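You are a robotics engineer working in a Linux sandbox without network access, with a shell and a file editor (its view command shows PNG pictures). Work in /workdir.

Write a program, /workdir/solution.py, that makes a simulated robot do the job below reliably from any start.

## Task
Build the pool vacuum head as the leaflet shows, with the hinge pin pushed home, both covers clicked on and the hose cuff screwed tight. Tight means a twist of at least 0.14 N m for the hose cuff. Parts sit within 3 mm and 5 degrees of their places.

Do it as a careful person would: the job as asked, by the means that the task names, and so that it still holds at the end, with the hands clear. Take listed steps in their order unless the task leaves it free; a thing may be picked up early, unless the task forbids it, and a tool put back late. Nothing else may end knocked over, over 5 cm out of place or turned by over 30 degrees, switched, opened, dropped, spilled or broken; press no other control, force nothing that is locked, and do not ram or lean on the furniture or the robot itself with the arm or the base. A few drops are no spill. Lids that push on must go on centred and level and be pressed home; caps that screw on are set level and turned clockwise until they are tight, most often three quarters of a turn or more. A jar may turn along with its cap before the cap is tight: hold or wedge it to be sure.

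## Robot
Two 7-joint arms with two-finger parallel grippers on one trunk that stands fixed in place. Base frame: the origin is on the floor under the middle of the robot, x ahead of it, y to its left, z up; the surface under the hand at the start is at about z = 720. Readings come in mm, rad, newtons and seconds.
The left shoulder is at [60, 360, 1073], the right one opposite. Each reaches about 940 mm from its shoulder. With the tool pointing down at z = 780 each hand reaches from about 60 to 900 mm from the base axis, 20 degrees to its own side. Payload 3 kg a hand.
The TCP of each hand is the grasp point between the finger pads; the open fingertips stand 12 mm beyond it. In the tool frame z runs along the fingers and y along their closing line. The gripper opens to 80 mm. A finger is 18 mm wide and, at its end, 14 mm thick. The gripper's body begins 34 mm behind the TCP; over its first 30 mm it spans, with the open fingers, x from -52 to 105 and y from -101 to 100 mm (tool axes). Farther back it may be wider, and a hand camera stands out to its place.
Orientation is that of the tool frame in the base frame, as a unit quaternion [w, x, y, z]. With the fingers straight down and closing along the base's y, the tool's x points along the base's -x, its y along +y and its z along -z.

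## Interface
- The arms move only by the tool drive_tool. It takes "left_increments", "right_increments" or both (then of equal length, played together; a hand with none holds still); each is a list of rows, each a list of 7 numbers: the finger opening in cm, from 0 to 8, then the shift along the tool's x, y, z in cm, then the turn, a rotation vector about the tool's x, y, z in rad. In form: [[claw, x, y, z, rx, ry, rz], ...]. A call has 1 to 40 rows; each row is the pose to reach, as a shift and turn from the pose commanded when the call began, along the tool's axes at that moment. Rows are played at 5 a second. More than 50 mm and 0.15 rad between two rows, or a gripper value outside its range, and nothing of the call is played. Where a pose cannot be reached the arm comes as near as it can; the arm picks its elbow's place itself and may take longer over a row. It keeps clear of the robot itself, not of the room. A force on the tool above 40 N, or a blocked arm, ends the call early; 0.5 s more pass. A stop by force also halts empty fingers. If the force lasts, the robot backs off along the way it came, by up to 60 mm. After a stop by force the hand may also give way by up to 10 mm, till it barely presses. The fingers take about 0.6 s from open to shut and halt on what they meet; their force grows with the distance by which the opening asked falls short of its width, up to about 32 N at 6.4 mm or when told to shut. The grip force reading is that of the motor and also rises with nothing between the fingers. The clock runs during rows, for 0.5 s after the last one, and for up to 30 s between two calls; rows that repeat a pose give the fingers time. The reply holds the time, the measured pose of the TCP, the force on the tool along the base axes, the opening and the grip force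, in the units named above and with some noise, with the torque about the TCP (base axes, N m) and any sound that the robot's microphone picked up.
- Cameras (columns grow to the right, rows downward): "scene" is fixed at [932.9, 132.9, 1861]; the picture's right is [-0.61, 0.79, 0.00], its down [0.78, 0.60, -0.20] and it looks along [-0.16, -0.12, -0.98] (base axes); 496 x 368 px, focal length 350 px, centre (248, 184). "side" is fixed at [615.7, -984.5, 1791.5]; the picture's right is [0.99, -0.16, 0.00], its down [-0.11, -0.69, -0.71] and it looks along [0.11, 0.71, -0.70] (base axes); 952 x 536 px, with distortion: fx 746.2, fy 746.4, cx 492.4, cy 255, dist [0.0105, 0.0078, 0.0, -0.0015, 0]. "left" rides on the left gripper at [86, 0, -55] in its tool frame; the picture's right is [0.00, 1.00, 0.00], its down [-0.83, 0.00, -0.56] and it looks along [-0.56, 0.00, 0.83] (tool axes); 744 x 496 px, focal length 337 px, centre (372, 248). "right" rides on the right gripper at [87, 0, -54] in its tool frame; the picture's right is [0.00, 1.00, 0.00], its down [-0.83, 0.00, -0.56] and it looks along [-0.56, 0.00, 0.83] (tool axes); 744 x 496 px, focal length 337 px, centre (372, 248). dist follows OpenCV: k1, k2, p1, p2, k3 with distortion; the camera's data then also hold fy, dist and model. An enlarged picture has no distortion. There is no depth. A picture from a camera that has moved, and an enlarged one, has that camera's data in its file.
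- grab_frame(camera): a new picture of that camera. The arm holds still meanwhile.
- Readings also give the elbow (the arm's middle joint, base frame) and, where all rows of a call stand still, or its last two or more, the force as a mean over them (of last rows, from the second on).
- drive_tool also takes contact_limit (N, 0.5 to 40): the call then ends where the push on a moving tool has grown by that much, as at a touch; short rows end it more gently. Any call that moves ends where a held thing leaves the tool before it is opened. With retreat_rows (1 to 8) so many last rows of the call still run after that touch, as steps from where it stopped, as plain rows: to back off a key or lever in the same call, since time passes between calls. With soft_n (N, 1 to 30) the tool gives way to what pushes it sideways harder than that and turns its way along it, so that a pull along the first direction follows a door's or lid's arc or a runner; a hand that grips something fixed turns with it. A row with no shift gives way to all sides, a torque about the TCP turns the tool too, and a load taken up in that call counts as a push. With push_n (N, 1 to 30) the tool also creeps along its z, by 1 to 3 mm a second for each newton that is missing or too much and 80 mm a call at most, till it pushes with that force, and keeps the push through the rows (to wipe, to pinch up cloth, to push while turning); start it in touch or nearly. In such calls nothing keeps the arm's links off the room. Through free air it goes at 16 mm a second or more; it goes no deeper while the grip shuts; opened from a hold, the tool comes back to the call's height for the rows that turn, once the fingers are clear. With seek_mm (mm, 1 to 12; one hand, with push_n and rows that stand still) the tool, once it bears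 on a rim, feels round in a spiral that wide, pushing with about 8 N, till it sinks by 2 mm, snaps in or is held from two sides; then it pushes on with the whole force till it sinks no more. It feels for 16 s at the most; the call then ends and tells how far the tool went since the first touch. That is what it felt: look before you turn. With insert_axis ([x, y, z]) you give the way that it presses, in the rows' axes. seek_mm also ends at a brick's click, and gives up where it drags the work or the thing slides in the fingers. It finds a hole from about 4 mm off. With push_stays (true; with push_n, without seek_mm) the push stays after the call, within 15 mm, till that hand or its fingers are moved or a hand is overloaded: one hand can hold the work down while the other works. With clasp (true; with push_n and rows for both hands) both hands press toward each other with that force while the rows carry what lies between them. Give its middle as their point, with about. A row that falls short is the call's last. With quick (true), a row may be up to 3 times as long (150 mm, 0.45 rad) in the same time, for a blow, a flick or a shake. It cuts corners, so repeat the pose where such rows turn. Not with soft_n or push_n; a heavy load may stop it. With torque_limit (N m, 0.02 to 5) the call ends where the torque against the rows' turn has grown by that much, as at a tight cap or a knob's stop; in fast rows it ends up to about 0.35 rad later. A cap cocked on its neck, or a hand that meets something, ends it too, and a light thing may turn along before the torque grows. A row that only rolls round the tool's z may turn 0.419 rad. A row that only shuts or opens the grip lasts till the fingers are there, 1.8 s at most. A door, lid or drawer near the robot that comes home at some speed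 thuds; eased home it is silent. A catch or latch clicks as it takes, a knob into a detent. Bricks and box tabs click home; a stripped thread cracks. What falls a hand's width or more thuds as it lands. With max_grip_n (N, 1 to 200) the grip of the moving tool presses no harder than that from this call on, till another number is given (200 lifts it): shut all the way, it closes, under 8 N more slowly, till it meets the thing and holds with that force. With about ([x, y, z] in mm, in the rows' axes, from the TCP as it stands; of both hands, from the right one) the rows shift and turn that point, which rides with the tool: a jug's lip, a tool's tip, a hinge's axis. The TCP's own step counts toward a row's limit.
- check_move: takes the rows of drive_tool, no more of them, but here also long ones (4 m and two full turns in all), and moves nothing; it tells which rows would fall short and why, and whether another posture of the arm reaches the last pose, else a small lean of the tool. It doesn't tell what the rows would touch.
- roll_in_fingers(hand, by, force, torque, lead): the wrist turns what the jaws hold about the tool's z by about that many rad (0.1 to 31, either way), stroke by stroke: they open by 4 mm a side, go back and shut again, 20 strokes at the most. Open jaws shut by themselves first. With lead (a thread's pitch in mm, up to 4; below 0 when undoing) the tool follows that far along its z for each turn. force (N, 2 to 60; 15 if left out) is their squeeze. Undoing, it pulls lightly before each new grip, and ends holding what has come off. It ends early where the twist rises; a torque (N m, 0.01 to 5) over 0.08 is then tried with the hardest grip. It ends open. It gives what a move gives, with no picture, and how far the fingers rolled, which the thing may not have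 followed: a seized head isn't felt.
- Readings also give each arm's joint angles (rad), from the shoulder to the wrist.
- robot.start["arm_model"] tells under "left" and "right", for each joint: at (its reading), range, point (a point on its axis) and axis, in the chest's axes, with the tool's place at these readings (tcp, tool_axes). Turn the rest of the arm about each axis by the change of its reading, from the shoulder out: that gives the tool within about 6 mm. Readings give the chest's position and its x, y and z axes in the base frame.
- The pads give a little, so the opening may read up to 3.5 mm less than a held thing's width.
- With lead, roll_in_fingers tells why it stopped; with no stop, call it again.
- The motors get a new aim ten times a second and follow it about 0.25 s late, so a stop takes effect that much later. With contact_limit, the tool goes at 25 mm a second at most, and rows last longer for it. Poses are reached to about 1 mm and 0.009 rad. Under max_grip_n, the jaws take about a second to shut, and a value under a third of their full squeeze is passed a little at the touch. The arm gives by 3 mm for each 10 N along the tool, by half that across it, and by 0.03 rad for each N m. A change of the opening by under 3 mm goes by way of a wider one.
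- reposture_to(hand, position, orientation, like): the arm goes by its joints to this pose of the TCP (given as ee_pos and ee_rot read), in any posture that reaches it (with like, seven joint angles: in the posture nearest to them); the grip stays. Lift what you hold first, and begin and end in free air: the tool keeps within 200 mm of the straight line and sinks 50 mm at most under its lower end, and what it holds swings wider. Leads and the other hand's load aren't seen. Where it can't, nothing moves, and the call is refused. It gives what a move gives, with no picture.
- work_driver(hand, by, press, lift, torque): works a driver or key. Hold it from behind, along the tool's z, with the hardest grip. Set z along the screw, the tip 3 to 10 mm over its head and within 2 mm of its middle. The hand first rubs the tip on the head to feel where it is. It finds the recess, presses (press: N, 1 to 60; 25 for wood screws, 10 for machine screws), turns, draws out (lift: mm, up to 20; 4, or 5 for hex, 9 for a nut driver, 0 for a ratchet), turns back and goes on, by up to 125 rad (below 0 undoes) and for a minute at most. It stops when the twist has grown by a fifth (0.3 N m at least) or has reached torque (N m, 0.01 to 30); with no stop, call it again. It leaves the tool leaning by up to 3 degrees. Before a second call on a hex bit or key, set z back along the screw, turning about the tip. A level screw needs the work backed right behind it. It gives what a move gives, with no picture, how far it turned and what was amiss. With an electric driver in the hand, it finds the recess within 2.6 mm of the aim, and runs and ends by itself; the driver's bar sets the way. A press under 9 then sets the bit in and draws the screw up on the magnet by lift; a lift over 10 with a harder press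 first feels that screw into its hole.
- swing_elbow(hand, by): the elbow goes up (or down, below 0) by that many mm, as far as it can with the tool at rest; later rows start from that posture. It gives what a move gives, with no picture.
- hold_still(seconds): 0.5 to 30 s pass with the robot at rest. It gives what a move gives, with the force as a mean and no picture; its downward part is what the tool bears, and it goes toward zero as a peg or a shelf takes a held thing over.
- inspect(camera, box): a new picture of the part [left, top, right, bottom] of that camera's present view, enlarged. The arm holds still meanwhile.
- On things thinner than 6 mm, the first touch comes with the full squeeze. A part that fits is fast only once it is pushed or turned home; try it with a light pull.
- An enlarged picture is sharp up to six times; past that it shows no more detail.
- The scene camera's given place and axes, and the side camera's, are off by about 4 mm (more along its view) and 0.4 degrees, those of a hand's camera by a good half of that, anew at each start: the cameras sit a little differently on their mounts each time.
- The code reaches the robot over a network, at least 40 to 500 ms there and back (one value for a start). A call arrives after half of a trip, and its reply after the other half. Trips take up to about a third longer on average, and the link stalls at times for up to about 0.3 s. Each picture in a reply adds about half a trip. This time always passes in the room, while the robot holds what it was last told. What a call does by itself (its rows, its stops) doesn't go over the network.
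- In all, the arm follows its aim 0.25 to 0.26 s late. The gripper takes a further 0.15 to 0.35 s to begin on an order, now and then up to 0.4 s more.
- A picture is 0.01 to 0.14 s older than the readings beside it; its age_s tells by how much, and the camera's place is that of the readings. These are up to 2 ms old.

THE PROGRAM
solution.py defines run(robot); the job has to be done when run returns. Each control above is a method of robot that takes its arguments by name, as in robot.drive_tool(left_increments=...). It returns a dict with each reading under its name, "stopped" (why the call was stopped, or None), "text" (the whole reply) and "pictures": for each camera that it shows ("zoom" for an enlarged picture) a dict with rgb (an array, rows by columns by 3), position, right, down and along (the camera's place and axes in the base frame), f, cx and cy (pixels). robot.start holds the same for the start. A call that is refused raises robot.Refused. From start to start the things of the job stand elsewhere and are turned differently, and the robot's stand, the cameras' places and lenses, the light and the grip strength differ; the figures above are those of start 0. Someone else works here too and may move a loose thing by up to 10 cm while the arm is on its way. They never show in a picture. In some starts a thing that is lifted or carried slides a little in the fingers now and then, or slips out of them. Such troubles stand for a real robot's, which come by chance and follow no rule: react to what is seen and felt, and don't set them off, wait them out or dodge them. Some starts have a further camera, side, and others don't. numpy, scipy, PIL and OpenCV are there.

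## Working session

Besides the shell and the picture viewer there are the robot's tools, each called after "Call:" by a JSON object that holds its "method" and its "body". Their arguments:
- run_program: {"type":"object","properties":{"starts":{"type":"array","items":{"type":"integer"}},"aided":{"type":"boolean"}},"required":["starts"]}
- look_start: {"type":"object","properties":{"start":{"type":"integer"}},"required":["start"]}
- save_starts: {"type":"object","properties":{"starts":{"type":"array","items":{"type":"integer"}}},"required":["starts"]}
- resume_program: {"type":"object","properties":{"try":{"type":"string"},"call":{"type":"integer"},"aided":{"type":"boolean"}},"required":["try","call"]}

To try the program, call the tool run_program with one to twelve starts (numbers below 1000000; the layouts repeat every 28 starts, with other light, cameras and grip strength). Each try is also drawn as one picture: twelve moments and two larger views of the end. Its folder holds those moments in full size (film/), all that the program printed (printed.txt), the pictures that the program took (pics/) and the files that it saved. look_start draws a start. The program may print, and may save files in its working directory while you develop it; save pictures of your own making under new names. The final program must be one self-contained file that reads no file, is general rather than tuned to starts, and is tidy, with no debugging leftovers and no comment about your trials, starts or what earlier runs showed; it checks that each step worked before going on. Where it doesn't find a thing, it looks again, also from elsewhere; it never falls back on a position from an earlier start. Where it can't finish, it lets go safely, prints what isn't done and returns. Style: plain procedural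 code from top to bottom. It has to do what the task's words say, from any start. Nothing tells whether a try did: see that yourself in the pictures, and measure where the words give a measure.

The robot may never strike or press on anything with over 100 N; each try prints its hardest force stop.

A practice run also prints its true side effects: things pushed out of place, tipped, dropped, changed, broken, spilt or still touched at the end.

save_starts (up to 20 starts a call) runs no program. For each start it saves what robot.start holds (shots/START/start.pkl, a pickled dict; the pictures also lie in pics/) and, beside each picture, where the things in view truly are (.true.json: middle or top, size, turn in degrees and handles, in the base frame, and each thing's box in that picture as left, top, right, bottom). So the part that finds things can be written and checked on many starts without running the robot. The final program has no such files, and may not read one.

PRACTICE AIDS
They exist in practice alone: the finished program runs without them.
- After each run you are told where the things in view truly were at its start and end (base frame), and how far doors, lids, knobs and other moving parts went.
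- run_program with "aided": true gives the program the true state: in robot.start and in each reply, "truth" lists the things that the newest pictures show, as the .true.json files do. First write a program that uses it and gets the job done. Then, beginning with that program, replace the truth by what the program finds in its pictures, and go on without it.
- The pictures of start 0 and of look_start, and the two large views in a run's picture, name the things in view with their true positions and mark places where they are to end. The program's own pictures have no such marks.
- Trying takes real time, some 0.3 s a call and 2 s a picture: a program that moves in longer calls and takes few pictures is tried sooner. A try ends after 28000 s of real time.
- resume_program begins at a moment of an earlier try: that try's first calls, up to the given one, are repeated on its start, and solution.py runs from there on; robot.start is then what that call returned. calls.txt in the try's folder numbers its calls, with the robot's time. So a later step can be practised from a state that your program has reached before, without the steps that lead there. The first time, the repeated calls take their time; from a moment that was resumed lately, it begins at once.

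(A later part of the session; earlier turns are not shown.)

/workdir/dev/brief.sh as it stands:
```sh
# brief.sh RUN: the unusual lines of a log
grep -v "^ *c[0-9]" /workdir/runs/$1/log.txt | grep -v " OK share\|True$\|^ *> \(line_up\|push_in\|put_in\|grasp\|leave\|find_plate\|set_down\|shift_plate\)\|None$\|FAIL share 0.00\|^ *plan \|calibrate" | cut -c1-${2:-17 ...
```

```bash
cd /workdir && cat src/d_find.py src/e_plan.py
```

```text
# ---------------------------------------------------------------- Keeping track of the parts
# A thing has a kind, is on the table, on the plate or in a hand, and has its place in the frame of that.

COUNTS = {'plate': 1, **{kind: len(seats) for kind, seats in SEATS.items()}}
MATCH = 0.45
# How far off a part may be from where it is thought to be: shifts along, and turns about, three axes.
STEADY = [(2, 2, 0.3, 0.1, 0.1, 1), (6, 6, 0.5, 0.3, 0.3, 3)]
LYING = [(4, 4, 0.15, 0.2, 0.2, 5), (12, 12, 0.4, 0.6, 0.6, 15)]
ASKEW = [(4, 4, 2, 2, 2, 5), (10, 10, 6, 8, 8, 15)]
HELD = [(0.5, 0.8, 0.5, 0.5, 0.5, 0.7), (0.5, 0.8, 5, 0.5, 0.7, 0.7), (3, 0.8, 4, 1.5, 6, 1.5), (8, 1, 10, 4, 18, 4)]
SET_DOWN = {'handle': (2, 1, 1, 3, 2, 2), 'pin': (0.5, 3, 0.5, 0.5, 0.5, 0.5), 'wheel': (2, 1, 3, 3, 3, 3),
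            'weight': (1.5, 1.5, 3, 6, 6, 3), 'cover': (1, 1, 3, 2, 2, 1), 'cuff': (1, 1, 2, 3, 3, 3)}
# Rounds of views that cover the table, as (hand, x, y, heading); later rounds look from elsewhere.
SURVEYS = [[('left', 640, 260, 0), ('right', 640, -260, 0)],
           [('left', 700, 380, -20), ('left', 600, 90, 0), ('right', 700, -360, 20), ('right', 600, -90, 0)],
           [('left', 660, 200, 70), ('left', 700, 250, -80), ('right', 660, -200, -70), ('right', 700, -250, 80)]]


class Unfinished(Exception):
    """The job cannot go on."""


def base_of(job, on):
    if on in SIDE:
        return job['tool'][on]
    return pose_of(job, job['plate']) if on == 'plate' else np.eye(4)


def pose_of(job, thing):
    return base_of(job, thing['on']) @ thing['place']


def middle_of(job, thing):
    return carry(pose_of(job, thing), SHAPES[thing['kind']]['middle'])


def attach(job, thing, on, pose):
    thing.update(on=on, place=inverse(base_of(job, on)) @ pose)


def things_on(job, on):
    return [thing for thing in job['things'] if thing['on'] == on]


def one_of(job, kind):
    return next(thing for thing in job['things'] if thing['kind'] == kind)


def others_than(job, thing):
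    return [(other['kind'], pose_of(job, other)) for other in job['things'] if other is not thing]


def forget(job, thing):
    job['things'] = [other for other in job['things'] if other is not thing]


def lacking(job):
    have = [thing['kind'] for thing in job['things']]
    return [kind for kind, count in COUNTS.items() if have.count(kind) < count]


def over_plate(job, point):
    return (abs(carry(inverse(pose_of(job, job['plate'])), point)[:2]) < (100, 160)).all()


def measure(job, pictures, thing, spreads, axes=LEVEL):
    """Corrects a thing's place by the pictures, and tells whether it is there.

    The spreads grow wider. A wider one has to match clearly better; the widest is tried only if no other matches.
    """
    kind, start, others, needed = thing['kind'], pose_of(job, thing), others_than(job, thing), MATCH
    for spread in spreads:
        if needed == MATCH or needed < 0.9 and spread is not spreads[-1]:
            pose, share = fit_edges(pictures, kind, start, spread, others, axes)
            if share > needed and any(colour_share(picture, kind, pose, others) > 0.55 for picture in pictures):
                attach(job, thing, thing['on'], pose)
                needed = share + 0.1
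    return needed > MATCH


def measure_resting(job, pictures, thing):
    kind = thing['kind']
    if thing['on'] == 'table':
        return measure(job, pictures, thing, ASKEW if kind == 'wheel' else LYING)
    spreads = np.outer((0.25, 1, 3), SET_DOWN[kind])[len(pictures) > 1:].tolist()
    return measure(job, pictures, thing, spreads, pose_of(job, job['plate'])[:3, :3])


def measure_held(job, picture, plan):
    """Measures a part in the fingers. One picture tells little of its distance, so that counts only after a slip."""
    thing = plan['thing']
    thing['place'] = plan['gripped']
    if not measure(job, [picture], thing, HELD, picture['tool'][:3, :3]):
        return False
    middle, was = (carry(place, SHAPES[thing['kind']]['middle']) for place in (thing['place'], plan['gripped']))
    ray = unit(middle - job['mount'][picture['hand']][:3, 3])
    along = (middle - was) @ ray
    if abs(along) < 3 and np.linalg.norm(middle - was - along * ray) < 1.5:
        thing['place'] = frame(-0.85 * along * ray) @ thing['place']
    else:
        plan['gripped'] = thing['place']
    return True


def known_outlines(job, picture):
    """The pixels that the known parts, other than the plate, account for."""
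    known = np.zeros(picture['size'][::-1], np.uint8)
    for kind, pose in others_than(job, job['plate']):
        known |= outline(picture, SHAPES[kind], pose)
    return known > 0


def find_plate(job, pictures):
    """Looks for the plate, with whatever sits on it."""
    plate, found = job['plate'], []
    kinds = {'plate'} | {thing['kind'] for thing in things_on(job, 'plate')}
    for picture in pictures:
        mask = np.any([picture['sure'][kind] for kind in kinds], axis=0) & picture['area']
        for match, pose in guess_poses(picture, 'plate', mask, job['table']):
            plate['place'] = pose
            pose, share = fit_edges([picture], 'plate', pose, LYING[0], others_than(job, plate))
            found.append((match + share, pose))
    score, pose = max(found, key=lambda sighting: sighting[0], default=(0, plate['place']))
    plate['place'] = pose
    if score > 1.25:
        job['things'].append(plate)


def find_level(job, pictures):
    """Looks for the lacking parts where they lie level on the table. Gives those that it finds."""
    found, added = [], []
    for picture, kind in product(pictures, lacking(job)):
        mask = picture['sure'][kind] & picture['area'] & ~known_outlines(job, picture)
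        for match, pose in guess_poses(picture, kind, mask, job['table'] + 5 * (kind == 'wheel')):
            pose, share = fit_edges([picture], kind, pose, (ASKEW if kind == 'wheel' else LYING)[0], others_than(job, None))
            found.append((match + share, {'kind': kind, 'on': 'table', 'place': pose}, picture))
    for score, thing, picture in sorted(found, key=lambda sighting: -sighting[0]):
        drawn = outline(picture, SHAPES[thing['kind']], thing['place']) > 0
        if score > 1.25 and thing['kind'] in lacking(job) and known_outlines(job, picture)[drawn].mean() < 0.45:
            job['things'].append(thing)
            added.append(thing)
    return added


def votes_for(job, pictures, kind):
    """For each pixel: 1 where it has the part's colour, -1 where it has not, and 0 where other things are in the way."""
    votes = []
    for picture in pictures:
        known = cv2.dilate(known_outlines(job, picture).astype(np.uint8), np.ones((5, 5))) > 0
        vote = np.where(picture['sure'][kind], 1.0, -1.0) * (picture['area'] & ~known)
        votes.append(np.pad(vote[1:-1, 1:-1], 1).astype(np.float32))
    return votes


def find_tumbled(job, kind, spot, guesses=()):
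    """Looks closely at a spot for a part that lies any way up, or on other things."""
    pictures, others = look_round(job, spot, 150 + 1.5 * SHAPES[kind]['radius']), others_than(job, None)
    if not pictures:
        return
    votes, found = votes_for(job, pictures, kind), []
    for pose in [*guesses, *tumbled_poses(pictures, votes, kind, spot, job['table'])]:
        for spread in ((4, 4, 4, 8, 8, 8), (2, 2, 2, 4, 4, 4)):
            pose, share = fit_edges(pictures, kind, pose, spread, others)
        lowest = carry(pose, SHAPES[kind]['corners'])[:, 2].min() - job['table']
        if -3 < lowest < (70 if over_plate(job, pose[:3, 3]) else 25):
            found.append((share, support(pictures, votes, carry(pose, SHAPES[kind]['skin'][:300])), pose))
    share, backing, pose = max(found, key=lambda sighting: sighting[0] + sighting[1] / 2, default=(0, 0, None))
    if share > MATCH and backing > 0.15:
        thing = {'kind': kind}
        attach(job, thing, 'plate' if over_plate(job, carry(pose, SHAPES[kind]['middle'])) else 'table', pose)
        job['things'].append(thing)


def find_again(job, thing):
    forget(job, thing)
    find_tumbled(job, thing['kind'], middle_of(job, thing), [pose_of(job, thing)])


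def covered(job, thing):
    return thing['kind'] in ('wheel', 'weight') and any(
        other['kind'] == 'cover' and np.linalg.norm(middle_of(job, other) - middle_of(job, thing)) < 65
        for other in job['things'])


def inspect(job):
    """Measures the plate and the parts on it from several sides, and forgets what is not there."""
    pictures = look_round(job, middle_of(job, job['plate']), 250)
    if not measure(job, pictures, job['plate'], STEADY):
        forget(job, job['plate'])
        return
    for thing in things_on(job, 'plate'):
        if not (covered(job, thing) or measure_resting(job, pictures, thing)):
            forget(job, thing)


def take_round(job, views):
    pictures = []
    for hand, x, y, heading in views:
        if abs(y) < 230 or abs(job['aim']['left' if hand == 'right' else 'right'][1, 3]) < 230:
            make_room(job, hand)
        travel(job, hand, frame((x, y, job['table'] + 290), turn(Z, heading) @ DOWN))
        pictures.append(take_picture(job, hand))
    return pictures


def survey(job):
    """Checks that the plate and all parts are where they were, and searches for those that are not."""
    first_time, pictures = not job['things'], []
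    for views in SURVEYS:
        fresh = take_round(job, views)
        for thing in () if pictures else things_on(job, 'table'):
            if not any(measure(job, [picture], thing, LYING[:1]) for picture in fresh):
                forget(job, thing)
        pictures += fresh
        if 'plate' in lacking(job):
            find_plate(job, fresh)
        if 'plate' in lacking(job):
            continue
        for thing in find_level(job, fresh):
            if not first_time:
                find_again(job, thing)
        for kind in () if first_time and views is SURVEYS[0] else lacking(job):
            for spot in likely_spots(pictures, votes_for(job, pictures, kind), job['table'], SHAPES[kind]['radius'] + 20):
                if kind in lacking(job):
                    find_tumbled(job, kind, spot)
        if not lacking(job):
            break
    if 'plate' not in lacking(job) and things_on(job, 'plate'):
        inspect(job)


def find_all(job):
    for _ in range(3):
        if lacking(job):
            survey(job)
    if lacking(job):
        raise Unfinished('cannot find the ' + ' and the '.join(lacking(job)))


def calibrate(job, hand):
    """Measures how the camera really sits on the hand, and the table's height, from views round the plate."""
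    plate, pictures = job['plate'], []
    make_room(job, hand)
    target = carry(plate['place'], (0, 40 * SIDE[hand], 20))
    for heading, pitch, distance in ((0, 0, 260), (0, 25, 240), (70, 0, 220), (0, -20, 200), (-70, 0, 220)):
        travel(job, hand, view_of(job, hand, target, distance, heading - 30 * SIDE[hand], pitch))
        pictures.append(take_picture(job, hand))
    for spread in ((3, 3, 3, 0.1, 0.1, 1), (1, 1, 3, 0.1, 0.1, 0.3)):
        pose, share = fit_edges(pictures, 'plate', plate['place'], spread, others_than(job, plate),
                                mount_spread=(2, 2, 3, 0.3, 0.3, 0.3))
    if share < 0.5:
        return False
    for thing in job['things']:
        thing['place'] = raised(thing['place'], pose[2, 3] - job['table'])
    plate['place'], job['table'] = pose, pose[2, 3]
    job['mount'][hand] = inverse(pictures[0]['tool']) @ pictures[0]['camera']
    return True


# ---------------------------------------------------------------- Choosing hand and grip

PICK_ROOM, RELEASE_ROOM = 14, 7
FRONT = 555   # the table's near edge
HOME = np.array([660, -10, 0])   # x, y and heading at which both hands reach all of the plate


def cloud_of(parts):
    return np.vstack([np.zeros((0, 3))] + [carry(pose, np.vstack([SHAPES[kind]['skin'], SHAPES[kind]['points']]))
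                                           for kind, pose in parts])


def clearance(tool, gap, cloud):
    """How near the hand comes to any of the points."""
    shape = hand_shape(round(gap))
    local = carry(inverse(tool), cloud)
    local = local[(abs(local[:, :2]) < 115).all(1) & (local[:, 2] < 22)]
    return min((local @ planes[:, :3].T + planes[:, 3]).max(1).min(initial=10) for planes in shape['planes'])


def crowding(job, tool, gap, cloud, own):
    """How close the hand comes, on its way down, to the table and the cloud. It must not touch its own part either."""
    room = headroom(carry(tool, hand_shape(round(gap))['corners']), job['table']).min()
    for height in (0, 12, 28, 50):
        if room > 1.5:
            room = min(room, clearance(raised(tool, height), gap, cloud))
        if room <= 1.5 or clearance(raised(tool, height), gap, own) < 1:
            return np.inf
    return max(0, 8 - room) ** 2 / 8


def plan_move(job, thing, goal, choices, whim=0):
    """The easiest way to take a part to the goal: the hand, the grip, and the part's twin at either end.

    A part at the edge of reach may be picked a little askew; the fingers turn it straight as they shut.
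    The whim adds chance to the costs, so that a way that has failed is not chosen again and again.
    """
    kind, ends = thing['kind'], (pose_of(job, thing), goal)
    centre = inverse(ends[0]) @ centre_frame(kind, ends[0], LEVEL)
    turns = np.vstack([centre @ spin(Z, skew) @ inverse(centre) @ TWINS[kind] for skew in (0, -12, 12)])
    holds = turns @ np.array([tool for _, tool, _ in choices])[:, None]
    cloud = cloud_of([(other['kind'], pose_of(job, other)) for other in job['things']
                      if other is not thing and other['on'] != kind])
    own = cloud_of([(kind, np.eye(4))] + [(other['kind'], other['place']) for other in things_on(job, kind)])
    costs = np.array([[strain(job, hand, end @ holds) for end in ends] for hand in SIDE])
    costs[..., len(TWINS[kind]):] += np.array([10, np.inf])[:, None, None]
    for k, end in enumerate(ends):
        heights = (end @ holds)[..., 2, :] @ np.c_[hand_shape(0)['corners'], np.ones(len(hand_shape(0)['corners']))].T
        costs[:, k, heights.min(-1) < job['table'] + 1.5] = np.inf
    fixed = [cost for cost, _, _ in choices] + job['chance'].uniform(0, whim, (2, len(choices)))
    checked = np.zeros(costs.shape[1:], bool)
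    for _ in range(600):
        totals = costs.min(3).sum(1) + fixed
        arm, grip = np.unravel_index(totals.argmin(), totals.shape)
        if totals[arm, grip] == np.inf:
            break
        twin, (_, tool, width) = costs[arm, :, grip].argmin(1), choices[grip]
        if checked[(0, 1), grip, twin].all():
            return {'hand': list(SIDE)[arm], 'thing': thing, 'grip': tool, 'width': width, 'goal': goal,
                    'cost': totals[arm, grip], 'pick': turns[twin[0]], 'put': turns[twin[1]]}
        if clearance(tool, width + RELEASE_ROOM, own) < 1:
            costs[:, :, grip] = np.inf
        for end, room in enumerate((PICK_ROOM, RELEASE_ROOM)):
            if not checked[end, grip, twin[end]]:
                checked[end, grip, twin[end]] = True
                costs[:, end, grip, twin[end]] += crowding(job, ends[end] @ holds[grip, twin[end]], width + room,
                                                           cloud, carry(ends[end], own))
    return None


def plate_at(job, x, y, heading):
    return frame((x, y, job['table']), turn(Z, heading))


def stance(pose):
    return np.array([*pose[:2, 3], np.degrees(np.arctan2(pose[1, 0], pose[0, 0]))])


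def room_beside(plate, points):
    return (abs(carry(inverse(plate), points)[:, :2]) - (90, 150)).max(1).min(initial=99)


def loose_parts(job):
    return [thing for thing in things_on(job, 'table') if thing is not job['plate']]


def plate_path(job):
    """Small steps, clear of the loose parts and the wheels' rest, that take the plate as near to home as it gets."""
    obstacles = job['rest'] + [(thing['kind'], thing['place']) for thing in loose_parts(job)]
    corners = np.vstack([carry(pose, SHAPES[kind]['corners']) for kind, pose in obstacles])
    origin = stance(pose_of(job, job['plate']))

    def place(cell):
        return plate_at(job, *(origin + np.multiply(cell, (5, 5, 2))))

    @lru_cache(None)
    def room(cell):
        return room_beside(place(cell), corners)

    def cost(cell):
        away = np.linalg.norm((origin + np.multiply(cell, (5, 5, 2)) - HOME) * (1, 1, 2))
        overhang = FRONT - carry(place(cell), rectangle(-90, 90, -150, 150, 0))[:, 0].min()
        return away + 2 * max(0, 45 - room(cell)) + 30 * max(0, 30 - room(cell)) + 3 * max(0, overhang)

    paths, frontier = {(0, 0, 0): [place((0, 0, 0))]}, [(0, 0, 0)]
    for _ in range(1500):
        if not frontier or cost(frontier[0]) < 4.1:
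            break
        cell = frontier.pop(0)
        for step in product((-1, 0, 1), repeat=3):
            near = tuple(np.add(cell, step))
            if near not in paths and room(near) >= min(14, room(cell)):
                paths[near] = paths[cell] + [place(near)]
                insort(frontier, near, key=cost)
    return paths[min(paths, key=cost)]


def free_place(job, thing, rotation, near):
    """A pose on the table close to a given spot, with room for the part and out of the plate's way."""
    kind = thing['kind']
    taken = KDTree(cloud_of(others_than(job, thing) + job['rest'] + [('plate', plate_at(job, *HOME))])[:, :2])
    spots = np.array(list(product(range(630, 840, 15), range(-380, 461, 15))))
    points = spots[:, None] + carry(resting(kind, rotation, np.zeros(2), 0), SHAPES[kind]['skin'][:80])[:, :2]
    room = np.minimum(taken.query(points, distance_upper_bound=50)[0], points[..., 0] - FRONT).min(1)
    costs = np.linalg.norm(spots - near[:2], axis=1) + 20 * np.maximum(40 - room, 0)
    return resting(kind, rotation, spots[costs.argmin()], job['table'] + 1)


def righted(kind, rotation, share):
    """The rotation, tilted by a share of the way to how the part stands when it is built in."""
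    ups = TWINS[kind][:, 2, :3] @ rotation.T
    up = ups[ups[:, 2].argmax()]
    return turn(unit(np.cross(up, Z) + 1e-6 * X), share * np.degrees(np.arccos(min(up[2], 1)))) @ rotation


def plan_aside(job, thing, whim):
    """A way to take a part to a free spot, turning it as nearly upright as one grip allows."""
    kind, near = thing['kind'], np.array([680, np.clip(middle_of(job, thing)[1], -260, 260)])
    for share in (1, 0.8, 0.62, 0.45, 0.3, 0):
        rotation = righted(kind, pose_of(job, thing)[:3, :3], share)
        goals = [free_place(job, thing, turn(Z, yaw) @ rotation, near) for yaw in (0, 90, 180, 270)]
        plans = [plan for goal in goals if (plan := plan_move(job, thing, goal, GRIPS[kind] + SPARE_GRIPS[kind], whim))]
        if plans:
            return min(plans, key=lambda plan: plan['cost'])
    return None
```

```bash
cd /workdir && cat src/f_do.py
```

```text
# ---------------------------------------------------------------- Picking and placing

def over(job, thing, grip):
    """The tool's pose over a part, with the fingertips just above it."""
    tool = pose_of(job, thing) @ grip
    top = carry(pose_of(job, thing), SHAPES[thing['kind']]['corners'])[:, 2].max()
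    return raised(tool, top + 22 - tool[2, 3])


def holding(job, plan):
    return -5 < job['reading'][plan['hand'] + '_finger_gap'] - plan['width'] < 4


def let_go(job, hand, gap):
    """Opens the fingers and draws them straight up."""
    for thing in things_on(job, hand):
        attach(job, thing, 'table', pose_of(job, thing))
    set_fingers(job, hand, gap)
    move(job, hand, raised(job['aim'][hand], 45), 15)


def locate(job, hand, thing):
    """Takes a picture and measures a resting part in it, and the plate if it is on that."""
    pictures = [take_picture(job, hand)]
    return ((thing['on'] == 'table' or measure(job, pictures, job['plate'], STEADY))
            and measure_resting(job, pictures, thing))


def grasp(job, plan):
    """Looks at a part from two heights, comes down on it and shuts the fingers. Tells whether they hold it."""
    hand, thing, grip = plan['hand'], plan['thing'], plan['pick'] @ plan['grip']
    make_room(job, hand)
    job['gap'][hand] = min(plan['width'] + PICK_ROOM, 80)
    travel(job, hand, raised(over(job, thing, grip), 70))
    for _ in range(2):
        if not (locate(job, hand, thing) and move(job, hand, over(job, thing, grip))):
            return False
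    plan['origin'] = pose_of(job, thing) @ plan['pick']
    if move(job, hand, pose_of(job, thing) @ grip, contact_limit=5):
        set_fingers(job, hand, 0)
        if holding(job, plan):
            slack = offset(job['tool'][hand], plan['origin'] @ plan['grip']) * (1, 0, 1, 0, 1, 0)
            plan['gripped'] = nudged(np.eye(4), slack) @ inverse(plan['grip'])
            thing.update(on=hand, place=plan['gripped'])
            return True
    let_go(job, hand, plan['width'] + PICK_ROOM)
    if thing is not job['plate']:
        find_again(job, thing)
    return False


def lift(job, plan):
    """Lifts the held part a little, and tells whether it comes free."""
    hand, start = plan['hand'], job['aim'][plan['hand']]
    if move(job, hand, raised(start, 16), 8) and job['reading'][hand + '_mean force'][2] > -3:
        return holding(job, plan)
    if holding(job, plan):
        move(job, hand, start, contact_limit=8)
    return False


def set_down(job, plan, goal):
    """Lowers the held part onto the table and looks at how it lies. One that is stuck or lost is just let go."""
    hand, thing = plan['hand'], plan['thing']
    tool = goal @ inverse(thing['place'])
    if holding(job, plan) and lift(job, plan) and travel(job, hand, raised(tool, 25)):
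        move(job, hand, raised(tool, -3), contact_limit=4)
    held = holding(job, plan)
    let_go(job, hand, plan['width'] + PICK_ROOM)
    if held:
        find_again(job, thing)
    else:
        forget(job, thing)


def shift_plate(job, press_pin=False):
    """Slides the plate, held by its hinge, toward home. Tells whether it did.

    With the pin in, that grip presses it home, and the fingers' gap shows that it is.
    """
    plate, path = job['plate'], plate_path(job)
    pinned = any(thing['kind'] == 'pin' and started_in(job, thing, SEATS['pin'][0]) for thing in job['things'])
    plan = (len(path) > 3 or press_pin) and plan_move(job, plate, path[-1], GRIPS['pinned plate' if pinned else 'plate'])
    if not plan:
        return False
    if pinned:
        plan['pick'] = frame(-seat_error(job, one_of(job, 'pin'), SEATS['pin'][0])[0] / 2 * Y) @ plan['pick']
    if not grasp(job, plan):
        forget(job, plate)
        return True
    hand, path = plan['hand'], plate_path(job)
    if pinned and job['reading'][hand + '_finger_gap'] < plan['width'] + 1:
        one_of(job, 'pin').update(on='plate', place=frame(SEATS['pin'][0]), pressed=True)
    drive(job, hand, [raised(pose @ plan['grip'], 3) for pose in path] + [path[-1] @ plan['grip']] * 3, contact_limit=12)
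    let_go(job, hand, plan['width'] + PICK_ROOM)
    plate['place'] = plate_at(job, *stance(plate['place']))
    if not measure(job, [take_picture(job, hand)], plate, STEADY):
        forget(job, plate)
    return True


def make_way(job, thing, whim):
    """For want of a way to the seat: shifts the plate, or else sets aside what keeps it from home, or the part."""
    if not shift_plate(job):
        blocking = [other for other in loose_parts(job)
                    if room_beside(plate_at(job, *HOME), carry(other['place'], SHAPES[other['kind']]['corners'])) < 30]
        plan = next((plan for other in blocking + [thing] if (plan := plan_aside(job, other, whim))), None)
        if plan and grasp(job, plan):
            set_down(job, plan, plan['goal'] @ plan['put'])
        else:
            survey(job)


# ---------------------------------------------------------------- Seating the parts

MISSES = 0.7 * np.array([(0, 0, 0), (0, 0, 0), (1, 1, 1), (-1, -1, -1), (1, -1, -1), (-1, 1, 1)])   # aims to try in turn


def seat_error(job, thing, seat):
    """How far a part is short of its seat, on the whole and at its worst corner, and how far beside its way in."""
    kind = thing['kind']
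    alike = inverse(pose_of(job, job['plate'])) @ pose_of(job, thing) @ TWINS[kind]
    place = untwisted(kind, alike[np.einsum('kii->k', alike).argmax()], np.eye(4))
    points, way = np.vstack([SHAPES[kind]['middle'], SHAPES[kind]['corners']]), unit(ENTRY[kind])
    shifts = carry(place, points) - points - seat
    beside = np.linalg.norm(np.cross(shifts[0], way)) if apart(place, np.eye(4))[1] < 15 else np.inf
    return shifts[0] @ way, (shifts @ way).max(), beside


def sits_in(job, thing, seat):
    short, proud, beside = seat_error(job, thing, seat)
    return -10 < short < 2.8 and proud < 4.2 and beside < 3 and (thing['kind'] not in PRESSED or 'pressed' in thing)


def started_in(job, thing, seat):
    """Whether a pin or cover has begun its way in, so that it only needs a push."""
    short, _, beside = seat_error(job, thing, seat)
    return thing['kind'] in PRESSED and -3 < short < np.linalg.norm(ENTRY[thing['kind']]) - 6 and beside < 3.5


def tool_for(job, plan, seat, shift):
    return pose_of(job, job['plate']) @ frame(seat + shift) @ plan['put'] @ inverse(plan['thing']['place'])


def measure_both(job, plan):
    """Measures the plate and the held part in one picture, and tells whether both are there."""
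    if not holding(job, plan):
        return False
    picture = take_picture(job, plan['hand'])
    if not measure(job, [picture], job['plate'], STEADY):
        forget(job, job['plate'])
        return False
    return measure_held(job, picture, plan)


def line_up(job, plan, seat):
    """Brings the held part to where its way into the seat begins. Tells whether it got there."""
    hand, entry = plan['hand'], ENTRY[plan['thing']['kind']]
    for _ in range(4):
        if not measure_both(job, plan):
            return False
        goal = tool_for(job, plan, seat, entry)
        near = (apart(job['tool'][hand], goal) < (2.5, 2)).all()
        if not move(job, hand, goal, contact_limit=4):
            return False
        if near:
            break
    return True


def push_in(job, plan, seat):
    """Moves the held part along its way into the seat. Tells whether it went far enough to be let go."""
    hand, thing = plan['hand'], plan['thing']
    kind = thing['kind']
    extra, force, slack = PRESS[kind]
    way, release = pose_of(job, job['plate'])[:3, :3] @ unit(ENTRY[kind]), np.linalg.norm(RELEASE[kind])
    for stage in (20, release - extra) if kind == 'pin' else (release - extra,):
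        goal = frame(min(0, stage - seat_error(job, thing, seat)[0]) * way) @ job['aim'][hand]
        free = move(job, hand, goal, 2.5, contact_limit=force)
        if kind == 'cover' and ('snap' in job['reading']['text'] or not free and plan['pushes']):
            thing['pressed'] = True
        if not measure_both(job, plan) or seat_error(job, thing, seat)[0] > release + slack + 1:
            return False
    return True


def put_in(job, plan, seat):
    """Takes the held part to its seat and pushes it in. Tells whether it may be let go there."""
    hand, kind = plan['hand'], plan['thing']['kind']
    plan['pushes'] = started_in(job, plan['thing'], seat)
    if plan['pushes']:
        return push_in(job, plan, seat)
    if not (lift(job, plan) and travel(job, hand, tool_for(job, plan, seat, ENTRY[kind] + 20 * Z))):
        return False
    for miss in MISSES:
        if not line_up(job, plan, seat + np.cross(unit(ENTRY[kind]), miss)):
            return False
        start = job['aim'][hand]
        if push_in(job, plan, seat):
            return True
        move(job, hand, start, 10)
    return False


def leave(job, plan, seat):
    """Lets go of the part in its seat, and looks at how it lies."""
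    hand, thing = plan['hand'], plan['thing']
    let_go(job, hand, plan['width'] + RELEASE_ROOM)
    attach(job, thing, 'plate', raised(pose_of(job, thing), -np.linalg.norm(RELEASE[thing['kind']])))
    job['gap'][hand] = 70
    move(job, hand, raised(job['aim'][hand], 5))
    if not (locate(job, hand, thing) and (sits_in(job, thing, seat) or started_in(job, thing, seat))):
        inspect(job)


def give_up(job, plan):
    """Returns the held part to the table, near where it came from, and looks everything over."""
    thing = plan['thing']
    if holding(job, plan) and lacking(job) and lift(job, plan):
        survey(job)
    here = carry(plan['origin'], SHAPES[thing['kind']]['middle'])
    set_down(job, plan, free_place(job, thing, plan['origin'][:3, :3], here))
    survey(job)


def install(job, kind, seat, whim):
    """One attempt to get a part of this kind into the seat. Parts that lie astray on the plate go first."""
    spare = [thing for thing in job['things']
             if thing['kind'] == kind and not any(sits_in(job, thing, other) for other in SEATS[kind])]
    spare = ([thing for thing in spare if started_in(job, thing, seat)]
             or [thing for thing in spare if thing['on'] == 'plate'] or spare)
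    if kind == 'pin' and started_in(job, spare[0], seat) and seat_error(job, spare[0], seat)[0] < 9.5:
        if shift_plate(job, press_pin=True):
            return
    goal = pose_of(job, job['plate']) @ frame(seat + RELEASE[kind])
    plans = [plan for thing in spare if (plan := plan_move(job, thing, goal, GRIPS[kind], whim))]
    plan = min(plans, key=lambda plan: plan['cost'], default=None)
    if not plan:
        make_way(job, spare[0], whim)
    elif not grasp(job, plan):
        survey(job)
    elif put_in(job, plan, seat):
        leave(job, plan, seat)
    else:
        give_up(job, plan)


def empty_seats(job):
    return [(kind, seat) for kind, seats in SEATS.items() for seat in seats
            if not any(thing['kind'] == kind and sits_in(job, thing, seat) for thing in job['things'])]


def assemble(job, last_kind):
    """Fills the seats in the leaflet's order, up to those of this kind."""
    kinds, attempts = list(SEATS)[:list(SEATS).index(last_kind) + 1], []
    find_all(job)
    while steps := [step for step in empty_seats(job) if step[0] in kinds]:
        if attempts.count(steps[0]) > 11:
            raise Unfinished(f'the {steps[0][0]} does not go into its seat')
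        install(job, *steps[0], 3 * attempts.count(steps[0]))
        attempts.append(steps[0])
        find_all(job)


# ---------------------------------------------------------------- Screwing

def cuff_grip(job, hand, roll):
    """The tool upright on the cuff, at this roll from the middle of the wrist's range."""
    spot = carry(pose_of(job, job['plate']), SEATS['cuff'][0] + 41 * Z)
    heading, present = wrist_roll(job, hand, frame(spot, DOWN))
    return frame(spot, turn(Z, heading - present + roll) @ DOWN)


def screw_stroke(job, hand):
    """Turns the gripped cuff clockwise and gives the twist at the end.

    The arm backs off where the twist stops it, so the rest of the way goes in small steps.
    """
    start = job['aim'][hand]
    if not drive(job, hand, [start @ spin(Z, 10 * k) for k in range(1, 23)], push_n=6, torque_limit=0.2):
        for _ in range(14):
            drive(job, hand, [job['aim'][hand] @ spin(Z, 3)] * 3, push_n=6)
            if job['reading'][hand + '_wrist_torque'][2] > 0.33:
                break
    return job['reading'][hand + '_wrist_torque'][2]


def screw_tight(job):
    """Screws the cuff on, stroke by stroke. Tells whether the twist shows it tight."""
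    hand, tight = min(SIDE, key=lambda hand: strain(job, hand, cuff_grip(job, hand, 0))), False
    if strain(job, hand, cuff_grip(job, hand, 0)) > 1 and shift_plate(job):
        return False
    make_room(job, hand)
    job['gap'][hand] = 50
    travel(job, hand, raised(cuff_grip(job, hand, 115), 40))
    for _ in range(8):
        if not (measure(job, [take_picture(job, hand)], job['plate'], STEADY)
                and move(job, hand, cuff_grip(job, hand, 115), contact_limit=5)
                and 33 < set_fingers(job, hand, 0) < 42):
            break
        tight = screw_stroke(job, hand) > 0.28
        set_fingers(job, hand, 50)
        if tight:
            break
        move(job, hand, cuff_grip(job, hand, 115))
    let_go(job, hand, 50)
    one_of(job, 'cuff')['place'] = frame(SEATS['cuff'][0] - (THREAD if tight else THREAD / 2) * Z)
    return tight


# ---------------------------------------------------------------- The job

def begin(robot):
    start = robot.start
    tools = {hand: tool_pose(start, hand) for hand in SIDE}
    mounts = {hand: inverse(tools[hand]) @ listed_camera(start['pictures'][hand]) for hand in SIDE}
    return {'robot': robot, 'reading': start, 'chest': np.array(start['chest position']), 'table': 720.0,
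            'tool': tools, 'aim': dict(tools), 'gap': dict.fromkeys(SIDE, 80), 'listed mount': mounts,
            'mount': dict(mounts), 'wood': {}, 'plate': {'kind': 'plate', 'on': 'table', 'place': np.eye(4)},
            'things': [], 'rest': [], 'chance': np.random.default_rng(0)}


def build(job):
    find_all(job)
    job['rest'] = [(thing['kind'], thing['place']) for thing in job['things'] if thing['kind'] == 'wheel']
    for _ in range(3):
        shift_plate(job)
        if not lacking(job):
            break
        find_all(job)
    for hand in SIDE:
        if not any(calibrate(job, hand) or survey(job) for _ in range(3)):
            raise Unfinished('cannot measure the plate')
    assemble(job, 'weight')
    inspect(job)
    tight = False
    for _ in range(6):
        assemble(job, 'cuff')
        tight = tight or screw_tight(job)
        inspect(job)
        if not lacking(job) and not empty_seats(job):
            tight = tight and seat_error(job, one_of(job, 'cuff'), SEATS['cuff'][0])[0] < -THREAD / 2
            if tight:
                return
    raise Unfinished('the last look does not show every part in its seat' if tight else 'the cuff is not tight')


def run(robot):
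    job = begin(robot)
    try:
        build(job)
    except (Unfinished, robot.Refused) as reason:
        print('Not done:', reason)
        for hand in SIDE:
            if job['gap'][hand] == 0:
                move(job, hand, raised(job['aim'][hand], job['table'] - job['aim'][hand][2, 3]), contact_limit=4)
                let_go(job, hand, job['reading'][hand + '_finger_gap'] + PICK_ROOM)
    for hand in SIDE:
        park(job, hand)
```

```bash
cd /workdir; sh dev/brief.sh 025_start5 | head -90
```

```text
> survey 
< survey lacking [] plate[743  52 754] weight[630 299 728] weight[647 368 728] weight[629 421 728] weight[612 477 728] cuff[ 728 -296  748] cover[819 431 731] wheel[ 826 
> install ('handle', (0, 0, 46.2), 0, 'real 158 s')
> install ('pin', (0, -19, 46.2), 0, 'real 193 s')
    INJECT drop pin [  4.3 -15.2  20. ]
  < put_in False
  > give_up 
    > survey 
      > find_tumbled pin [ 789.9 -151.4  730.4]
      < find_tumbled True [26, 27, 28] 0.72/0.73/0.31/0.71*/0.38 [ 789.9 -158.2  730.     5.5  163.     1. ] true_err [ 0.3 -0.7  0.2] 17s
      > inspect 
    < survey lacking [] plate[672  39 754] weight[634 299 728] weight[650 368 728] weight[632 420 728] weight[616 476 728] cuff[ 728 -297  748] cover[821 431 731] wheel[ 
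> install ('pin', (0, -19, 46.2), 3, 'real 263 s')
  > make_way 
> install ('pin', (0, -19, 46.2), 6, 'real 318 s')
  > make_way 
    < shift_plate False
      > find_tumbled pin [ 790.3 -152.9  730.1]
      < find_tumbled True [37, 38, 39] 0.69/0.69*/0.36/0.49/0.35 [ 789.7 -158.   729.9   -5.4 -171.4   -1.9] true_err [ 0.1 -0.5  0. ] 13s
    < grasp False
    > survey 
      > inspect 
    < survey lacking [] plate[657  -8 754] weight[634 299 728] weight[651 368 728] weight[632 421 728] weight[616 476 728] cuff[ 727 -296  748] cover[822 431 731] wheel[ 
> install ('pin', (0, -19, 46.2), 9, 'real 388 s')
  > make_way 
    < shift_plate False
      > find_tumbled pin [ 790.2 -152.7  730. ]
      < find_tumbled True [47, 48, 49] 0.72/0.72*/0.33/0.36/0.50/0.35/0.26 [ 790.  -158.1  729.9   -5.3 -163.7   -2.1] true_err [ 0.4 -0.6 -0. ] 15s
    < grasp False
    > survey 
      > inspect 
    < survey lacking [] plate[657  -8 754] weight[634 299 728] weight[651 368 728] weight[632 421 728] weight[616 476 728] cuff[ 728 -297  748] cover[821 431 731] wheel[ 
> install ('pin', (0, -19, 46.2), 12, 'real 462 s')
  > make_way 
    < shift_plate False
      > find_tumbled pin [ 790.3 -152.5  729.9]
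      < find_tumbled True [57, 58, 59] 0.73/0.73/0.36/0.72*/0.44 [ 789.8 -158.2  729.9   -5.5 -170.4   -1.6] true_err [ 0.2 -0.7 -0.1] 16s
    < grasp False
    > survey 
      > inspect 
    < survey lacking [] plate[657  -8 754] weight[634 300 728] weight[651 368 728] weight[632 421 728] weight[616 476 728] cuff[ 728 -296  748] cover[821 431 731] wheel[ 
> install ('pin', (0, -19, 46.2), 15, 'real 535 s')
  > make_way 
    < shift_plate False
      > find_tumbled pin [ 790.3 -152.7  729.9]
      < find_tumbled True [67, 68, 69] 0.69*/0.70/0.34/0.65/0.33 [ 789.9 -158.2  729.9   -5.6 -170.4   -1.4] true_err [ 0.2 -0.7 -0.1] 15s
    < grasp False
    > survey 
      > inspect 
    < survey lacking [] plate[657  -8 754] weight[634 300 728] weight[651 368 728] weight[632 421 728] weight[616 476 728] cuff[ 727 -296  748] cover[821 431 731] wheel[ 
> install ('pin', (0, -19, 46.2), 18, 'real 608 s')
  > make_way 
    < shift_plate False
      > find_tumbled pin [ 790.3 -152.6  729.9]
      < find_tumbled True [77, 78, 79] 0.71*/0.70/0.34/0.31/0.51 [ 789.8 -158.2  729.7   -5.7 -170.4   -1.2] true_err [ 0.2 -0.7 -0.2] 19s
    < grasp False
    > survey 
      > inspect 
    < survey lacking [] plate[657  -8 754] weight[634 299 728] weight[651 368 728] weight[632 421 728] weight[616 476 728] cuff[ 728 -297  748] cover[821 431 731] wheel[ 
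> install ('pin', (0, -19, 46.2), 21, 'real 683 s')
  > make_way 
    < shift_plate False
      > find_tumbled pin [ 790.  -152.6  729.7]
      < find_tumbled True [87, 88, 89] 0.73*/0.73/0.38/0.45/0.36 [ 789.9 -158.4  729.8   -5.9 -170.3   -0.7] true_err [ 0.3 -0.9 -0.2] 14s
    < grasp False
    > survey 
      > inspect 
    < survey lacking [] plate[657  -8 754] weight[634 299 728] weight[650 368 728] weight[632 420 728] weight[615 476 728] cuff[ 728 -296  748] cover[821 431 731] wheel[ 
> install ('pin', (0, -19, 46.2), 24, 'real 756 s')
  > make_way 
    < shift_plate False
      > find_tumbled pin [ 790.  -152.7  729.8]
      < find_tumbled True [97, 98, 99] 0.72*/0.72/0.34/0.32/0.54/0.31 [ 789.9 -158.5  729.8   -5.8 -170.3   -0.5] true_err [ 0.2 -1.  -0.2] 16s
    < grasp False
    > survey 
      > inspect 
    < survey lacking [] plate[657  -8 754] weight[634 299 728] weight[651 368 728] weight[632 421 728] weight[616 476 728] cuff[ 727 -297  748] cover[822 431 731] wheel[ 
> install ('pin', (0, -19, 46.2), 27, 'real 833 s')
  > make_way 
    < shift_plate False
      > find_tumbled pin [ 790.2 -152.7  729.8]
      < find_tumbled True [107, 108, 109] 0.71*/0.71/0.36/0.40/0.67 [ 789.9 -158.2  729.9   -5.8 -170.3   -0.7] true_err [ 0.3 -0.7 -0.1] 15s
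    < grasp False
    > survey 
      > inspect 
    < survey lacking [] plate[657  -8 754] weight[634 300 728] weight[650 368 728] weight[632 421 728] weight[616 476 728] cuff[ 728 -296  748] cover[821 431 731] wheel[ 
> install ('pin', (0, -19, 46.2), 30, 'real 900 s')
  > make_way 
    < shift_plate False
      > find_tumbled pin [ 790.1 -152.9  729.9]
```

```bash
cd /workdir && awk '/install \(.pin.*, 6,/{f=1} f{print; n++} n>32{exit}' runs/025_start5/log.txt | cut -c1-230; cat dev/show.py | head -40
```

```text
> install ('pin', (0, -19, 46.2), 6, 'real 318 s')
  > make_way 
    > shift_plate 
    < shift_plate False
    > grasp 
      plan pin [ 790.3 -152.7  730.2] right cost 9.5 grip [  0.  28.  -9.   0.   0. -90.]
      c102 t265 l 17 [447.9, 421.1, 1000.0] gap 55.0 F [0.4, -0.1, -0.1] Tz -0.01   
      c103 t269 r 16 [791.6, -127.1, 829.8] gap 21.8 F [-0.9, -0.6, -1.1] Tz -0.01   
      p[35] pin table OK share 0.71* col 0.94 moved [ 0.2 -0.2 -0.   0.1 -0.   0.3]  true_err [ 0.1 -0.9  0.2]
      c105 t271 r 4 [790.4, -131.8, 761.9] gap 21.8 F [-0.1, -1.0, 0.4] Tz 0.05   
      p[36] pin table OK share 0.75* col 0.91 moved [-0.2 -0.   0.1  0.2 -0.   0.6]  true_err [ 0.3 -0.9  0.1]
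      c107 t273 r 3 [791.6, -131.8, 763.4] gap 21.8 F [0.1, 0.0, 0.3] Tz -0.01   
      c108 t275 r 3 [792.0, -132.4, 742.3] gap 21.8 F [0.5, -0.8, 0.2] Tz 0.01 {'contact_limit': 5} STOP  the force on the tool changed by as muc 
      c109 t277 r 4 [791.9, -132.4, 742.3] gap 21.8 F [0.1, 0.4, 0.0] Tz -0.04   
      c110 t279 r 6 [792.3, -132.6, 787.7] gap 21.8 F [0.3, -0.5, -0.1] Tz -0.01   
      > find_tumbled pin [ 790.3 -152.9  730.1]
        c111 t284 r 22 [791.3, -152.8, 853.5] gap 21.8 F [0.4, 0.5, -1.0] Tz 0.01   
        c113 t288 r 13 [789.8, -150.9, 853.8] gap 21.8 F [-0.1, 1.1, -0.2] Tz 0.02   
        c115 t291 r 12 [789.2, -152.5, 854.4] gap 21.8 F [0.0, 0.1, 0.2] Tz 0.0   
      < find_tumbled True [37, 38, 39] 0.69/0.69*/0.36/0.49/0.35 [ 789.7 -158.   729.9   -5.4 -171.4   -1.9] true_err [ 0.1 -0.5  0. ] 13s
    < grasp False
    > survey 
      c117 t299 r 17 [450.1, -421.7, 1000.1] gap 21.8 F [0.8, 0.7, 0.1] Tz 0.0   
      c118 t302 l 10 [640.8, 260.9, 1010.2] gap 55.0 F [-0.3, 0.4, -0.2] Tz 0.01   
      c120 t305 r 10 [640.9, -259.4, 1009.1] gap 21.8 F [-0.6, 0.7, 0.1] Tz -0.03   
      p[40] plate table OK share 0.80* col 0.98 moved [ 0.2 -0.2 -0.  -0.1  0.1 -0.1]  true_err [0.1 0.8 0. ]
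      p[40] weight table OK share 0.75* col 1.00 moved [-0.4 -0.2 -0.   0.  -0.   0. ]  true_err [ 0.3  0.4 -0.2]
      p[40] weight table OK share 0.83* col 1.00 moved [ 0.4  0.1 -0.   0.  -0.  -0.1]  true_err [-0.2  1.4 -0.2]
      p[40] weight table OK share 0.91* col 1.00 moved [ 0.3  0.2 -0.   0.   0.  -0. ]  true_err [ 0.4  0.7 -0.2]
      p[40] weight table OK share 0.91* col 1.00 moved [ 0.4  0.1 -0.   0.  -0.   0. ]  true_err [-0.1  1.1 -0.2]
      p[40] cuff table FAIL share 0.00* col 0.00 moved [0. 0. 0. 0. 0. 0.]  true_err [ 0.6 -0.7  0. ]
      p[41] cuff table OK share 0.78* col 1.00 moved [-0.2  0.5  0.  -0.  -0.   0. ]  true_err [ 0.4 -0.2  0. ]
      p[40] cover table OK share 0.83* col 0.98 moved [ 0.6  0.   0.   0.  -0.   0. ]  true_err [-0.4  1.4  0.6]
# show.py RUN [-k kind] [-c cols] [-r raw] n n n : overlays of the logged fits
exec(open('/workdir/dev/env.py').read())
a=sys.argv[1:]; run=glob.glob('/workdir/runs/'+a.pop(0))[0]; kind=None; cols=2; raw=False
while a[0].startswith('-'):
    o=a.pop(0)
    if o=='-k': kind=a.pop(0)
    if o=='-c': cols=int(a.pop(0))
    if o=='-r': raw=True
F=fits(run); ims=[]
for n in map(int,a):
    job,pic=load_pic(run,n)
    th=[{'kind':f['kind'],'pose':f['pose'],'others':f['others'],'c':(0,255,0) if f['ok'] else (255,0,255)} for f in F if n in f['n']]
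    sel=[t for t in th if t['kind']==kind]
    if sel:
        px=project(pic,carry(sel[-1]['pose'],SHAPES[kind]['corners'])).clip(0,pic['size']); c=(px.min(0)+px.max(0))/2
        w=min(744,max((px.max(0)-px.min(0))*(1,1.5))*1.3); x0=int(np.clip(c[0]-w/2,0,744-w)); y0=int(np.clip(c[1]-w/3,0,496-w/1.5)); w=int(w); h=int(w/1.5)
        pic['rgb']=pic['rgb'][y0:y0+h,x0:x0+w]; sc=744/w
        im=cv2.resize(pic['rgb'],(744,496),interpolation=cv2.INTER_CUBIC)
        for t in [] if raw else th:
            pts,_=visible_edges(pic,t['kind'],t['pose'],t['others'])
            for u,v in ((project(pic,carry(t['pose'],pts))-(x0,y0)+.5)*(744/w,496/h)-.5): cv2.circle(im,(int(u*8+.5),int(v*8+.5)),9,t['c'],-1,cv2.LINE_AA,3)
    else: im=draw(pic,[] if raw else th,1)
    cv2.putText(im,str(n),(5,22),0,.7,(255,255,0),2); ims.append(im)
while len(ims)%cols: ims.append(ims[0]*0)
Image.fromarray(np.vstack([np.hstack(ims[i:i+cols]) for i in range(0,len(ims),cols)])).save('/workdir/m0.png')
```

```bash
cd /workdir && python dev/show.py 025_start5 -r 35 36 37 39
```

```text
(no output)
```

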